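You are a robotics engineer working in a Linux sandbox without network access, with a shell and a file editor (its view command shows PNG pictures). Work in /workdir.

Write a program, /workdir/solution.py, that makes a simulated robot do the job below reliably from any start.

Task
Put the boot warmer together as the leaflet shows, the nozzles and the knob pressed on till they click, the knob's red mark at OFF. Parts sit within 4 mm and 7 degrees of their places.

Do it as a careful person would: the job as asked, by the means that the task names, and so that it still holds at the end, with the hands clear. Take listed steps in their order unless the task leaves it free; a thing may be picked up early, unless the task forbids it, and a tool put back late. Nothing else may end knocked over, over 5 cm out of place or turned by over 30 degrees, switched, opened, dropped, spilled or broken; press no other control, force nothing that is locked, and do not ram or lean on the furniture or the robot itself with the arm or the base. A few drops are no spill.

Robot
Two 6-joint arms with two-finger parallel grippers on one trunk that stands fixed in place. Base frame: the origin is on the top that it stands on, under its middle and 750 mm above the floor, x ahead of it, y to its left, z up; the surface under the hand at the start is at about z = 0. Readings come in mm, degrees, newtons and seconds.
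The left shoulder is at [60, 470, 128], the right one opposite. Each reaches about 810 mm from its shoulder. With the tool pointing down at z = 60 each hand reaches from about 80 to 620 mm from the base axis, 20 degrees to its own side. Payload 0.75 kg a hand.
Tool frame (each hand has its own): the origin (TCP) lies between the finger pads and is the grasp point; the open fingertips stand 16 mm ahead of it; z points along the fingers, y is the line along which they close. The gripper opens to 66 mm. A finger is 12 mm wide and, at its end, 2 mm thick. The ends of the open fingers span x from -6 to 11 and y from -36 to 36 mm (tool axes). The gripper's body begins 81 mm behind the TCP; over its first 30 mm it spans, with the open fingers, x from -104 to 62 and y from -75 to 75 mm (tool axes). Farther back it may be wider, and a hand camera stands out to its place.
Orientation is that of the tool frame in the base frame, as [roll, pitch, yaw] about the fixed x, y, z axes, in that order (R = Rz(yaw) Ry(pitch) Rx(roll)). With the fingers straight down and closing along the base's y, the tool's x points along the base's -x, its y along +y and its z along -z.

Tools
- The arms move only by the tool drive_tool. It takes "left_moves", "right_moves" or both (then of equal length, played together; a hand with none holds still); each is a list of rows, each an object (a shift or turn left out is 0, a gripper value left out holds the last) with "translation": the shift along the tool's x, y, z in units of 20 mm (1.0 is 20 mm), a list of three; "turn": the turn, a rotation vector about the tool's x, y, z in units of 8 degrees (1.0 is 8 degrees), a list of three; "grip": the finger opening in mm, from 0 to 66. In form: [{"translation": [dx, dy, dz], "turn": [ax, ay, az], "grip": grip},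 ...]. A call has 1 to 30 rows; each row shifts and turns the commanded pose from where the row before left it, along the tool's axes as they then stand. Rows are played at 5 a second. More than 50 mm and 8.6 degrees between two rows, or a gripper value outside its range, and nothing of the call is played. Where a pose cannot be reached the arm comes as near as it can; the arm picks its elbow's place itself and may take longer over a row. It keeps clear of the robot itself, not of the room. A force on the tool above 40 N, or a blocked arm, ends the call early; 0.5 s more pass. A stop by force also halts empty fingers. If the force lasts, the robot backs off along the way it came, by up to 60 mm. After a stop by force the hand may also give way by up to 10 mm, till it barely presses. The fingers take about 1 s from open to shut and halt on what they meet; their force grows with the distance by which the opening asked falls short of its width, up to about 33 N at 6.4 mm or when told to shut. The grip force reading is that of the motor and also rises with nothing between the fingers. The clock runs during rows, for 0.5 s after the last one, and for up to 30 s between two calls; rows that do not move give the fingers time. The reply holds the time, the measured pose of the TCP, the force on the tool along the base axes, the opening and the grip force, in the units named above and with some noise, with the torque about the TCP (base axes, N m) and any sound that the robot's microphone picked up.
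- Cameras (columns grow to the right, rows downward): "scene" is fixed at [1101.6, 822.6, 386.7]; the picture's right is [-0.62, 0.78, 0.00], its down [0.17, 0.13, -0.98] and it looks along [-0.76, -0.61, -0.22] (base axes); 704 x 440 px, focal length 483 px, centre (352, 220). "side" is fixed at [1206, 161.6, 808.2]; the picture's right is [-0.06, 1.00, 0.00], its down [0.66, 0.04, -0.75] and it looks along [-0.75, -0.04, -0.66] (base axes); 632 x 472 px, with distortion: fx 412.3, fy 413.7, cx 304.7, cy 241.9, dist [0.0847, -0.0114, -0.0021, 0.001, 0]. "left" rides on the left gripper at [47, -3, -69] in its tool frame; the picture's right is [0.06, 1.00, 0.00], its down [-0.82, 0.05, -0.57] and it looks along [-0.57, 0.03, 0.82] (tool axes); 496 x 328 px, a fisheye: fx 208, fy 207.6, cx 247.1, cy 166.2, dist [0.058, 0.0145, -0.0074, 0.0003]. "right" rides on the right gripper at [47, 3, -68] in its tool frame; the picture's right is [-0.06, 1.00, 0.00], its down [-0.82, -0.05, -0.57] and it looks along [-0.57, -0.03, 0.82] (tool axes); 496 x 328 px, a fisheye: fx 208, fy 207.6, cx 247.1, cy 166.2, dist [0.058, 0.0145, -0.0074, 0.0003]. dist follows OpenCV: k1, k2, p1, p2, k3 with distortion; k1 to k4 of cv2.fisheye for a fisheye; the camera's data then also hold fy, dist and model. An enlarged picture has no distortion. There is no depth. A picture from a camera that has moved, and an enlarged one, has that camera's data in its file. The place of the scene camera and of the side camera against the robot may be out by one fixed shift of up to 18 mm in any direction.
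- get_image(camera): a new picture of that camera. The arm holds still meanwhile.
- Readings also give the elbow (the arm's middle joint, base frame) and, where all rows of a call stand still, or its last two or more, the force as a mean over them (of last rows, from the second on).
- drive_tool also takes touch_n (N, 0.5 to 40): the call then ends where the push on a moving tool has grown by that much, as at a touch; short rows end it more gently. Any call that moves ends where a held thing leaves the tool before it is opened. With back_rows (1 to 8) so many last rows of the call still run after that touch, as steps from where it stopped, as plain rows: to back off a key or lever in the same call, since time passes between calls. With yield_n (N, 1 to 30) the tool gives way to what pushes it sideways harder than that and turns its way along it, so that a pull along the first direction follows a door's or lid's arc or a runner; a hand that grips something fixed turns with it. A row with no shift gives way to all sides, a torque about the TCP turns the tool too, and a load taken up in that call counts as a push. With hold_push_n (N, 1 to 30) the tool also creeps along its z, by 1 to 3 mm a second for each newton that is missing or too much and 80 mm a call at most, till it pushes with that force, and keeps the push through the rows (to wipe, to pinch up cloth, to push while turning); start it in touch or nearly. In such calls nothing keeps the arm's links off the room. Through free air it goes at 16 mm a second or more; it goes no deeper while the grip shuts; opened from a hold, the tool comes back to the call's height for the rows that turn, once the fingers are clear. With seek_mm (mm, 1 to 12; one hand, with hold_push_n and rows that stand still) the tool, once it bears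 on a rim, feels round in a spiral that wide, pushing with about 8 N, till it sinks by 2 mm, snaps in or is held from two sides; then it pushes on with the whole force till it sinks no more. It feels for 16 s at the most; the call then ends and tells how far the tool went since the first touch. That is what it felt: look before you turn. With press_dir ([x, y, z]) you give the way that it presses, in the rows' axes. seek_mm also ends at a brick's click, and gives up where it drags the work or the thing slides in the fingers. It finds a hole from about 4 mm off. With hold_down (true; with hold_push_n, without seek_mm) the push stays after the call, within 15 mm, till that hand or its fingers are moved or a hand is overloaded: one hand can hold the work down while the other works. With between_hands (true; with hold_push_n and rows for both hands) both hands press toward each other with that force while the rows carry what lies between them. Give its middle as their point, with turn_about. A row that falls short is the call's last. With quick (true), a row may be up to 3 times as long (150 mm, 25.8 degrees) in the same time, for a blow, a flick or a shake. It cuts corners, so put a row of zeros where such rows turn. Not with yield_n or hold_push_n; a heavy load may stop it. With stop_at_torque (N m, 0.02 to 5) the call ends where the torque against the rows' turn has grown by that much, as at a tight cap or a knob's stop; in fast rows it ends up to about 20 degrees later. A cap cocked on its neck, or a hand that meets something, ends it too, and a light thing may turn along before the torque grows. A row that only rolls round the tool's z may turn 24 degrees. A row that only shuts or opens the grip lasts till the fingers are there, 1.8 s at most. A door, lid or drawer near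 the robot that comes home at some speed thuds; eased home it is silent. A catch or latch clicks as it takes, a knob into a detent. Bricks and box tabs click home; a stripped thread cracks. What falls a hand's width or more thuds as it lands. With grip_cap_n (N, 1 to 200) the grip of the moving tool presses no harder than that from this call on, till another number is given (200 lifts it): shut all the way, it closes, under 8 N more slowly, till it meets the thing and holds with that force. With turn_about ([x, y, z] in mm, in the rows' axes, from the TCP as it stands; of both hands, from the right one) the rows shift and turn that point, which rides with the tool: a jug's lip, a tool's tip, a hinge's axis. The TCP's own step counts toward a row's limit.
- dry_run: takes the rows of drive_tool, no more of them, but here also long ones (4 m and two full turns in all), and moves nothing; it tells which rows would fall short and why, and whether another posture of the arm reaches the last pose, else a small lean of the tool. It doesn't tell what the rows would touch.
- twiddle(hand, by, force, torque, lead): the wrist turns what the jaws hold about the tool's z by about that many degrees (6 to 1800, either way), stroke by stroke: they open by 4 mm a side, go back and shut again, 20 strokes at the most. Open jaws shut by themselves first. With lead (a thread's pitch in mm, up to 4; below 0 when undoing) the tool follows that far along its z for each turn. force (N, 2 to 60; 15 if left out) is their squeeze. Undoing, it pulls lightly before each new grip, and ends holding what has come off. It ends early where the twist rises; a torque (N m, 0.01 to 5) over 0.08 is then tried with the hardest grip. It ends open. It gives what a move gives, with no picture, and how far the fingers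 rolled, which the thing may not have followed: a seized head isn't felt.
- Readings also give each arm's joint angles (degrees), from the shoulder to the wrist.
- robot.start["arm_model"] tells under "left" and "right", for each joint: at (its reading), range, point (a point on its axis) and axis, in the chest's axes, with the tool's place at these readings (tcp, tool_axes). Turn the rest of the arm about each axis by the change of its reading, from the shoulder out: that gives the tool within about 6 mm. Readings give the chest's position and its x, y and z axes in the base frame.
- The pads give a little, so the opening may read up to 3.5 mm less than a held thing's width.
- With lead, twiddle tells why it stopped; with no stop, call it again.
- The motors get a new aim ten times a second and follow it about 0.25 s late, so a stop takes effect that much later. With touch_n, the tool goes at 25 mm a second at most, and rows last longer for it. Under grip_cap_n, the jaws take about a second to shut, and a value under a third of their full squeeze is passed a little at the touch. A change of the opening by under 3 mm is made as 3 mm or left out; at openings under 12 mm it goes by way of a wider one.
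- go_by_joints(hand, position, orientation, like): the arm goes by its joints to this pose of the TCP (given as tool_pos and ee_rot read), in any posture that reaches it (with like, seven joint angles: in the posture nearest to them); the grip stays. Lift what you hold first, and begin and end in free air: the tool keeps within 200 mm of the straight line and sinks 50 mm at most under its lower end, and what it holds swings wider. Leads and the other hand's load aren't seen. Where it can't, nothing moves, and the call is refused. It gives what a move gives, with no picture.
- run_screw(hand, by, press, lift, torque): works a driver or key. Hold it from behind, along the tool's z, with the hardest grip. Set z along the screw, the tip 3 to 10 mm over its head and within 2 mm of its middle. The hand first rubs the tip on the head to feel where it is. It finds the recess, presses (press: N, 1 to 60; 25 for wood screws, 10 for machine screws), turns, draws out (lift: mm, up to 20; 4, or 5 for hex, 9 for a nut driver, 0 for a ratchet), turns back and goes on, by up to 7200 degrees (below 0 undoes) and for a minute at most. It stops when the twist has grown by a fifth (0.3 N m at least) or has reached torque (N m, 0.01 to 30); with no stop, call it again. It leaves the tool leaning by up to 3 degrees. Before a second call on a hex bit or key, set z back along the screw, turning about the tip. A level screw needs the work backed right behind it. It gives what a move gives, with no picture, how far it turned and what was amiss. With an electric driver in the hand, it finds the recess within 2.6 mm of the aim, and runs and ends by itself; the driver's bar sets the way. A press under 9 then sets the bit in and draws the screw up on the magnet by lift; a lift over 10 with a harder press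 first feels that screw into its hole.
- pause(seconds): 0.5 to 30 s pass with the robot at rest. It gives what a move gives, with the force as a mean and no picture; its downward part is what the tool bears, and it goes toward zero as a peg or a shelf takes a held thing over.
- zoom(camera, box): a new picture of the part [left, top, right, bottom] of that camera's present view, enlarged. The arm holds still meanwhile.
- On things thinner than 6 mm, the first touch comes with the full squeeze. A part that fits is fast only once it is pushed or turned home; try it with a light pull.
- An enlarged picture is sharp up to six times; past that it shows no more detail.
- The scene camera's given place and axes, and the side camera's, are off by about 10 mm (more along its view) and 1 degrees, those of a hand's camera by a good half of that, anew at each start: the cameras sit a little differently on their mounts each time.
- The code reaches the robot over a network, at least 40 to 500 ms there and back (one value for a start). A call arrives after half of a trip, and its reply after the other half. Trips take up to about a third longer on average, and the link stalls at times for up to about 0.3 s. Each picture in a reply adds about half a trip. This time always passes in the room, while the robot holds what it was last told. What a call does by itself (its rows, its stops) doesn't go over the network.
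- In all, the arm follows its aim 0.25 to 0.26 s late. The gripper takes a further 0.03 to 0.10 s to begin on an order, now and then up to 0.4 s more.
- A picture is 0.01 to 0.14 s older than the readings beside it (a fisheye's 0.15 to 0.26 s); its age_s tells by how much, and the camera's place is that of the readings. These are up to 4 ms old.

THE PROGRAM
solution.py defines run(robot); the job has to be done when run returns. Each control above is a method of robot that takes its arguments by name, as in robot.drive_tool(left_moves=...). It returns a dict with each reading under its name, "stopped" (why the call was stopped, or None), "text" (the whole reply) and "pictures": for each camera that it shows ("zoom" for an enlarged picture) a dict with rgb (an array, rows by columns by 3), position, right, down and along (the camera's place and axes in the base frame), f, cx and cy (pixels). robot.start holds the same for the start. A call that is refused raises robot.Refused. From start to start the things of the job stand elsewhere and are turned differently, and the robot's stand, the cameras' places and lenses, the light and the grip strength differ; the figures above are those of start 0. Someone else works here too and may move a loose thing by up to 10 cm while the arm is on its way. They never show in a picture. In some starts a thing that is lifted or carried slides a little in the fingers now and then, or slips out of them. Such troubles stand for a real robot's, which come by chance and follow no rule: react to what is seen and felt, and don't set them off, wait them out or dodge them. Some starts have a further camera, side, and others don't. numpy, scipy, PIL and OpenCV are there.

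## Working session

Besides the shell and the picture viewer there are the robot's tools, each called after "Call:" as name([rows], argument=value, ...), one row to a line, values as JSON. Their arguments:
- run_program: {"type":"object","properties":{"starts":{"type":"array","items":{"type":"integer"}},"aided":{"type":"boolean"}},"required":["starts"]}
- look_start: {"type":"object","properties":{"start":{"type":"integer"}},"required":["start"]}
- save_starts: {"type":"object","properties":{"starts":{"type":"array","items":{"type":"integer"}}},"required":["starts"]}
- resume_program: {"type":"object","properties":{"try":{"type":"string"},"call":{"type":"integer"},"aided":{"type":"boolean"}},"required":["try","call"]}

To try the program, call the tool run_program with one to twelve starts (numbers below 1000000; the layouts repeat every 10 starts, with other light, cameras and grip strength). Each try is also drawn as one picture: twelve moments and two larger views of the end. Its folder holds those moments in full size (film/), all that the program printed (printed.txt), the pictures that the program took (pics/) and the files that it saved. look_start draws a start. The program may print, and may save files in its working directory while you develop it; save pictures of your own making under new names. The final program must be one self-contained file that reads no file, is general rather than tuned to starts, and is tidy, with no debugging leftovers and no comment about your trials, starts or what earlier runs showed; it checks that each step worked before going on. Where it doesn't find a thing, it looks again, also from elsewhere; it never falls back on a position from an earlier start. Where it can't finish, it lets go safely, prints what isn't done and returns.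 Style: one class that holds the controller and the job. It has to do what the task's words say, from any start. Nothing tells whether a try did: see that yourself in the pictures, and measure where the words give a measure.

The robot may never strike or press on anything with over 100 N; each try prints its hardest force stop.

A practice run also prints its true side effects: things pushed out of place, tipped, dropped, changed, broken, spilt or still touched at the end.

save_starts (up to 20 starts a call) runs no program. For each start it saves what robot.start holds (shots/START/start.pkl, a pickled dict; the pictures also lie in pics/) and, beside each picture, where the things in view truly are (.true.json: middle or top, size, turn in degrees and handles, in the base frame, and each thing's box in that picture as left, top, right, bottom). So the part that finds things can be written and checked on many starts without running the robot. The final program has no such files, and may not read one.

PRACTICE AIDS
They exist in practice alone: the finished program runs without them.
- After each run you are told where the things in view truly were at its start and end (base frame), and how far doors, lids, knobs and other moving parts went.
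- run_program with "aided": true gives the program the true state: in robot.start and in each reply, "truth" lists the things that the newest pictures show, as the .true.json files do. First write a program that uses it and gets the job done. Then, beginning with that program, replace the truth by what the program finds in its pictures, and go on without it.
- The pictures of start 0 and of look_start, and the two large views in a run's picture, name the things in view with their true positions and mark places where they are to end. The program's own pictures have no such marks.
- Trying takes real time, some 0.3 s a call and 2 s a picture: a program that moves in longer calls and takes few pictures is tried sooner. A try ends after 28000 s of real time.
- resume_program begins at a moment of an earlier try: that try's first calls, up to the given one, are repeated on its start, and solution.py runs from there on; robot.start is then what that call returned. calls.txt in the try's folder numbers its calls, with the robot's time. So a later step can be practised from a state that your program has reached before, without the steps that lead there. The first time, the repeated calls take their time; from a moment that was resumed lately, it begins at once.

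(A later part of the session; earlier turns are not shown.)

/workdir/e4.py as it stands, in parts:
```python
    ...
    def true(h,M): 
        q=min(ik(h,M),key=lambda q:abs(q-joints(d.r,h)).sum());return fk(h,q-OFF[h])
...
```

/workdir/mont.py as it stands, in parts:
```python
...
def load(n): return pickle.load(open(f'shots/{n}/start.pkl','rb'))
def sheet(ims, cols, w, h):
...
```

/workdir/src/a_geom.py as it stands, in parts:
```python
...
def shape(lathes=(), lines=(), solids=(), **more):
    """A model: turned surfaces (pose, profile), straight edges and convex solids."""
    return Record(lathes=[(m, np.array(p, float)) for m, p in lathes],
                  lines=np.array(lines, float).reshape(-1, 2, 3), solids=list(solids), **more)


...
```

```bash
cd /workdir
cat parts0.py grip1.py mont.py | cut -c1-260; python3 - <<'E'
import pickle,numpy as np
s=pickle.load(open('/workdir/shots/0/start.pkl','rb'))
print(s.keys());print(s['arm_model']['left']);print({k:v for k,v in s['pictures']['left'].items() if k!='rgb'});print({k:v for k,v in s['pictures']['side'].items() if k!='rgb'})
E
```

```text
from grip0 import *
def turned(pr,cuts=()):
    pr=np.array(pr,float);cs=[0,*cuts,len(pr)]
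    return shape([(np.eye(4),pr)],[],[hull(rings(pr[max(a-1,0):b])) for a,b in zip(cs,cs[1:])])
def stand(c,h): return shift(np.array(c)-[0,0,h/2])
def lie(c,h,hd,tilt): 
    R=about(2,hd*DEG)@about(1,tilt*DEG);return pose(R,np.array(c)-R[:,2]*h/2)
def run(mk,P,keys,obs):
    V=[]
    for i,M in obs:
        v=view(i);th=[(mk(P),M)];c=carry(M,[(0,0,30)])[0]
        if abs(M[2,2])<.9:
            D,sc=coarse(v,th,[],c,np.r_[3,3,2,.05,.05,.25],(12,6,3));v.pose=inverse(D)@v.pose
        else:
            D,sc=coarse(v,th,[],c,np.r_[3,3,2,.005,.005,.005],(12,6,3));v.pose=inverse(D)@v.pose
        v.pose=inverse(M)@v.pose;V.append(v)
    th=lambda P:[(mk(P),np.eye(4))]
    import io,contextlib
    with contextlib.redirect_stdout(io.StringIO()) as f: P=shape_ba(V,P,keys,th,(6,5,4,3,3,2,2,1.5,1.5,1,1),camsig=np.r_[2,2,2,[1*DEG]*3],ps=2.)
    print('\n'.join(f.getvalue().split('\n')[-3:]));out=[]
    for v in V:
        im=draw(v,th(P),s=1);w=im.shape[1];h=im.shape[0];out.append(im[:,(w-h)//2:(w+h)//2])
    return out
ims=[]
ims+=run(lambda p:turned([(p['ri'],0),(p['r'],0),(p['r'],p['z1']),(p['r2'],p['z2']),(p['r3'],74),(0,74)]),dict(ri=17.5,r=20.5,z1=28,r2=13.5,z2=64,r3=8),'ri r z1 r2 z2 r3'.split(),
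  [(6,stand((601,148.5,46),74)),(7,stand((601,148.5,46),74))]+[(i,lie((356,-132,28),74,80,101)) for i in (14,15,37,40)])
ims+=run(lambda p:turned([(17.5,0),(p['r'],0),(p['r'],p['z1']),(p['R'],p['z2']),(p['R'],p['z3']),(p['r4'],p['z4']),(p['r5'],67),(0,67)],(3,)),dict(r=20.5,z1=22,R=24.5,z2=30,z3=48,r4=19,z4=62,r5=5),'r z1 R z2 z3 r4 z4 r5'.split(),
  [(8,stand((655,202,42.5),67)),(9,stand((655,202,42.5),67))]+[(i,lie((160,-173,24.5),67,-50,90)) for i in (12,13,34)])
def tube(p,Ln): return turned([(p['ri'],0),(p['r'],0),(p['r'],Ln-p['c0']),(p['R'],Ln-p['c0']),(p['R'],Ln-p['c1']),(p['rt'],Ln-p['c1']),(p['rt'],Ln-1),(p['rt']-1,Ln),(p['ri'],Ln),(p['ri'],Ln-2)],(3,6))
ims+=run(lambda p:tube(p,105),dict(ri=13,r=16,R=18.5,c0=27,c1=22,rt=16),'ri r R c0 c1 rt'.split(),[(2,stand((546,204,61.5),105)),(3,stand((546,204,61.5),105))])
ims+=run(lambda p:turned([(0,0),(p['r'],0),(p['r'],p['z']),(p['r2'],20),(0,20)]),dict(r=15.5,z=18.5,r2=14),'r z r2'.split(),[(43,stand((383,251,10),20)),(11,stand((383,251,10),20))])
cv2.imwrite('tmp/a.jpg',sheet(ims,5,310,310))
from grip0 import *
def flines(F,g):
    f=Record(**F);P=np.array(quad(f.x0,f.x1,f.y0,f.y1,f.z)+quad(f.a0,f.a1,f.b0,f.b1,f.c))+(0,g/2,0);out=[]
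    for s in (1,-1):
        Q=P*(1,s,1)
        out.append(Q)
    return out
E_=[(0,1),(2,3),(0,4),(1,5),(2,6),(3,7)]
def pts(F,g):
    t=np.linspace(0.08,0.85,14)[:,None]
    return np.vstack([Q[a]+t*(Q[b]-Q[a]) for Q in flines(F,g) for a,b in E_]),np.vstack([np.tile(unit(Q[b]-Q[a]),(14,1)) for Q in flines(F,g) for a,b in E_])
F.update(a0=-27,a1=25.5,b0=5,b1=25,c=-48,y1=1)
I=[20,23,26,47,48,49,18,21,24,28,30];V={i:view(i) for i in I};H={i:('left' if i>40 else 'right') for i in I}
for i in I: V[i].pose=inverse(tool(i,H[i]))@V[i].pose;V[i].p0=V[i].pose.copy()
op={i:L[i]['r'][H[i]+'_opening'] for i in I};keys='x0 x1 y0 y1 a0 a1 b0 b1'.split()
slot={i:(0 if i in(20,23,26) else 1 if i>40 else 2 if i in (18,21,24) else 3 if i==28 else 4) for i in I}
x=np.zeros(8+30);x[:8]=[F[k] for k in keys];x0=x.copy()
sg=np.r_[[.7,.7,.5,1,4,4,4,4],np.tile(np.r_[1,1,1,[.3*DEG]*3],2),np.tile(np.r_[3,3,3,[.3*DEG]*3],3)]
def setx(x):
    for i in I: V[i].pose=twist(x[8+6*slot[i]:14+6*slot[i]],V[i].p0[:3,3] if slot[i]<2 else np.zeros(3))@V[i].p0
    return {**F,**dict(zip(keys,x[:8]))}
for s in (6,5,4,3,2,1.5,1,1):
    Fx=setx(x);obs={}
    for i in I:
        v=V[i];X,Tn=pts(Fx,op[i]);u=project(v,X);t=unit(project(v,X+.1*Tn)-u);n=np.c_[-t[:,1],t[:,0]]
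        hs=[hull(Q) for Q in flines(Fx,op[i])];eye=v.pose[:3,3]
        beyond=X+unit(X-eye)*60
        sil=~hidden(hs,beyond,eye,-0.15)&(u>3).all(1)&(u<np.array(v.rgb.shape[1::-1])-4).all(1)
        d,w=profiles(v,u,n,int(3*s+2));p=w**4*np.exp(-0.5*(d/s)**2);tot=p.sum(1);m=(p*d).sum(1)/(tot+1e-9);obs[i]=(u,n,m,np.sqrt(tot/(tot+.15))*sil/s)
    def res(x):
        Fx=setx(x);return np.concatenate([(((project(V[i],pts(Fx,op[i])[0])-obs[i][0])*obs[i][1]).sum(1)-obs[i][2])*obs[i][3] for i in I]+[(x-x0)/sg])
    r=least_squares(res,x,x_scale=sg,loss='soft_l1');x=r.x
print(dict(zip(keys,x[:8].round(2))),r.cost);print(x[8:].reshape(-1,6)/np.r_[1,1,1,[DEG]*3]);F=setx(x)
print(V[20].pose,V[47].pose)
ims=[]
for i in (18,28,23,47):
    v=V[i];t=[(finger(F,op[i],s),np.eye(4)) for s in(1,-1)]
    if i in(18,28):
        for z in range(-140,21,20): t.append((shape([],[((-110,0,z),(70,0,z)) if i==28 else ((0,-80,z),(0,80,z))]),np.eye(4)))
        for z in range(-100,81,20): t.append((shape([],[((z,0,-140),(z,0,20)) if i==28 else ((0,z,-140),(0,z,20))]),np.eye(4)))
    v.rgb=(255*(v.rgb/255.)**0.6).astype('u1');ims.append(draw(v,t,s=2))
cv2.imwrite('tmp/a.jpg',np.vstack([sheet([im[:,60:1160] for im in ims[:2]],2,780,630),sheet([im[:600] for im in ims[2:]],2,780,480)]))
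import pickle, numpy as np, cv2, sys
def load(n): return pickle.load(open(f'shots/{n}/start.pkl','rb'))
def sheet(ims, cols, w, h):
    rows=(len(ims)+cols-1)//cols
    out=np.zeros((rows*h,cols*w,3),np.uint8)
    for i,im in enumerate(ims):
        s=min(w/im.shape[1],h/im.shape[0])
        r=cv2.resize(im,None,fx=s,fy=s,interpolation=cv2.INTER_AREA if s<1 else cv2.INTER_CUBIC)
        r=r[:h,:w]
        out[(i//cols)*h:(i//cols)*h+r.shape[0],(i%cols)*w:(i%cols)*w+r.shape[1]]=r
    return out
if __name__=='__main__':
  for name,ns in (('a',[0,1,3,4,5,6]),('b',[7,8,9,12,10,11]),('c',[13,14,15,16,18,19])):
    for cam in ('scene','side'):
        ims=[]
        for n in ns:
            im=load(n)['pictures'][cam]['rgb'][:,:,::-1].copy()
            cv2.putText(im,str(n),(5,25),0,0.9,(0,255,255),2)
            ims.append(im)
        cv2.imwrite(f'tmp/{cam}_{name}.jpg',sheet(ims,2,704,472 if cam=='side' else 440),[1,92])
dict_keys(['stopped', 'text', 't', 'left_tool_pos', 'left_ee_rot', 'left_wrist_force', 'left_ft_torque', 'left_opening', 'left_grasp_force', 'left_joint angles', 'left_elbow', 'right_tool_pos', 'right_ee_rot', 'right_wrist_force', 'right_ft_torque', 'right_opening', 'right_grasp_force', 'right_joint angles', 'right_elbow', 'chest position', 'chest axes', 'pictures', 'arm_model'])
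{'at': [-46.06, 2.27, 0.01, 86.86, -0.08, 92.93, -46.08], 'range': [[-175.0, 175.0], [-104.0, 70.0], [0.0, 0.0], [2.0, 178.0], [-175.0, 175.0], [-105.0, 126.0], [-175.0, 175.0]], 'point': [[60.0, 470.0, -48.0], [60.0, 470.0, 0.0], [60.0, 470.0, 0.0], [109.5, 521.4, 297.4], [248.3, 665.4, 300.5], [317.7, 737.4, 302.0], [315.0, 734.8, 197.3]], 'axis': [[0.0, 0.0, -1.0], [-0.7201, 0.6939, 0.0], [0.0, 0.0, 0.0], [-0.7201, 0.6939, 0.0], [-0.6938, -0.72, -0.0152], [-0.7201, 0.6939, 0.0014], [0.0259, 0.0248, 0.9994]], 'slides': [False, False, False, False, False, False, False], 'tcp': [312.6, 732.4, 102.4], 'tool_axes': [[-0.9997, -0.0002, 0.0251], [-0.0009, 0.9997, -0.0248], [-0.0251, -0.0248, -0.9994]]}
{'position': array([266.5, 730.9, 300.2]), 'right': array([-0.0583,  0.9981, -0.0225]), 'down': array([0.8314, 0.0611, 0.5523]), 'along': array([ 0.5526,  0.0135, -0.8333]), 'f': 208.0, 'cx': 247.1, 'cy': 166.2, 'fy': 207.6, 'dist': array([ 0.058 ,  0.0145, -0.0074,  0.0003]), 'model': 'fisheye', 'age_s': 0.19}
{'position': array([1206. ,  161.6,  808.2]), 'right': array([-0.0587,  0.9983,  0.    ]), 'down': array([ 0.6631,  0.039 , -0.7475]), 'along': array([-0.7462, -0.0439, -0.6642]), 'f': 412.3, 'cx': 304.7, 'cy': 241.9, 'fy': 413.7, 'dist': array([ 0.0847, -0.0114, -0.0021,  0.001 ,  0.    ]), 'model': 'radial', 'age_s': 0.055}
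```

```bash
cd /workdir && python3 - <<'E'
import pickle,numpy as np,cv2
from mont import sheet
L=pickle.load(open('runs/005_start8/log.pkl','rb'))
print([(i,p['cam'],p['tag'],p['rgb'].shape[:2],round(p['f'])) for i,p in enumerate(L) if p['cam'] in('scene','side')][:24])
L4=pickle.load(open('runs/004_start8/log.pkl','rb'))
print([(i,p['cam'],p['box'],p['rgb'].shape[:2],round(p['f'])) for i,p in enumerate(L4[:4])])
ims=[]
for n in (0,1,3,4,5,7,9,12):
    s=pickle.load(open(f'shots/{n}/start.pkl','rb'));ims.append(s['pictures']['side']['rgb'][:,:,::-1])
cv2.imwrite('tmp/a.jpg',sheet(ims,3,560,420))
for n in (0,1,3,4,5,7,9,12,13,14):
    s=pickle.load(open(f'shots/{n}/start.pkl','rb'));print({c:(p.get('model'),p['rgb'].shape[:2],p['f']) for c,p in s['pictures'].items()})
E
python3 - <<'E'
import json,glob
for n in (0,1,3,4,5,6,7,8,9,12):
    for f in sorted(glob.glob(f'/workdir/shots/{n}/pics/*side*.true.json')):
        print(n,[(t['centre'],t['size'],t['yaw']) for t in json.load(open(f))['things'] if 'leaflet' in t['name']])
E
```

```text
[(0, 'scene', 'base', (440, 704), 854), (1, 'side', 'base', (472, 632), 1637), (2, 'scene', 'tube', (440, 704), 2787), (3, 'side', 'tube', (472, 632), 5710), (4, 'scene', 'ltube', (440, 704), 1810), (5, 'side', 'ltube', (472, 632), 3880), (6, 'scene', 'mit', (440, 704), 3416), (7, 'side', 'mit', (472, 632), 7036), (8, 'scene', 'boot', (440, 704), 3210), (9, 'side', 'boot', (472, 632), 6879), (10, 'scene', 'knob', (440, 704), 5725), (11, 'side', 'knob', (472, 632), 9984), (12, 'scene', 'lboot', (440, 704), 5166), (13, 'side', 'lboot', (472, 632), 8651), (14, 'scene', 'lmit', (440, 704), 4413), (15, 'side', 'lmit', (472, 632), 8173), (16, 'scene', 'lshort', (440, 704), 3652), (17, 'side', 'lshort', (472, 632), 6424), (18, 'scene', 'grip0_66',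 (440, 704), 2184), (21, 'scene', 'grip0_33', (440, 704), 2184), (24, 'scene', 'grip0_0', (440, 704), 2184), (27, 'scene', 'arm0', (440, 704), 1064), (28, 'scene', 'grip90_66', (440, 704), 2184), (29, 'scene', 'arm90', (440, 704), 1064)]
[(0, 'scene', [np.float64(232.87746177972602), np.float64(192.0201881109883), np.float64(375.9616223334302), np.float64(335.10434866469245)], (440, 704), 1481), (1, 'side', [np.float64(224.95343795707893), np.float64(216.29778590225132), np.float64(332.0185861956764), np.float64(323.3629341408488)], (472, 632), 2826), (2, 'right', [140, 5, 354, 200], (496, 496), 366), (3, 'right', [140, 5, 354, 200], (496, 496), 366)]
{'scene': (None, (440, 704), 482.8), 'right': ('fisheye', (328, 496), 208.0), 'left': ('fisheye', (328, 496), 208.0), 'side': ('radial', (472, 632), 412.3)}
{'scene': (None, (440, 704), 541.2), 'right': ('fisheye', (328, 496), 208.0), 'left': ('fisheye', (328, 496), 208.0), 'side': ('radial', (472, 632), 548.3)}
{'scene': (None, (440, 704), 604.4), 'right': ('fisheye', (328, 496), 208.0), 'left': ('fisheye', (328, 496), 208.0), 'side': ('radial', (472, 632), 501.5)}
{'scene': (None, (440, 704), 597.8), 'right': ('fisheye', (328, 496), 208.0), 'left': ('fisheye', (328, 496), 208.0), 'side': ('radial', (472, 632), 637.5)}
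{'scene': (None, (440, 704), 604.4), 'right': ('fisheye', (328, 496), 208.0), 'left': ('fisheye', (328, 496), 208.0), 'side': ('radial', (472, 632), 637.5)}
{'scene': (None, (440, 704), 604.4), 'right': ('fisheye', (328, 496), 208.0), 'left': ('fisheye', (328, 496), 208.0), 'side': ('radial', (472, 632), 637.5)}
{'scene': (None, (440, 704), 585.4), 'right': ('fisheye', (328, 496), 208.0), 'left': ('fisheye', (328, 496), 208.0), 'side': ('radial', (472, 632), 637.5)}
{'scene': (None, (440, 704), 588.5), 'right': ('fisheye', (328, 496), 208.0), 'left': ('fisheye', (328, 496), 208.0), 'side': ('radial', (472, 632), 637.5)}
{'scene': (None, (440, 704), 604.4), 'right': ('fisheye', (328, 496), 208.0), 'left': ('fisheye', (328, 496), 208.0), 'side': ('radial', (472, 632), 415.5)}
{'scene': (None, (440, 704), 597.5), 'right': ('fisheye', (328, 496), 208.0), 'left': ('fisheye', (328, 496), 208.0), 'side': ('radial', (472, 632), 521.2)}
0 [([156.0, 241.0, 133.0], [420.0, 193.0, 265.0], 42.0)]
1 [([191.0, 264.0, 133.0], [420.0, 193.0, 265.0], 37.0)]
3 [([177.0, 235.0, 133.0], [420.0, 193.0, 265.0], 30.0)]
4 [([184.0, 241.0, 133.0], [420.0, 193.0, 265.0], 45.0)]
5 [([185.0, 269.0, 133.0], [420.0, 193.0, 265.0], 36.0)]
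6 [([216.0, 279.0, 133.0], [420.0, 193.0, 265.0], 45.0)]
7 [([204.0, 270.0, 133.0], [420.0, 193.0, 265.0], 55.0)]
8 [([150.0, 260.0, 133.0], [420.0, 193.0, 265.0], 35.0)]
9 [([144.0, 257.0, 133.0], [420.0, 193.0, 265.0], 43.0)]
12 [([222.0, 285.0, 133.0], [420.0, 193.0, 265.0], 48.0)]
```

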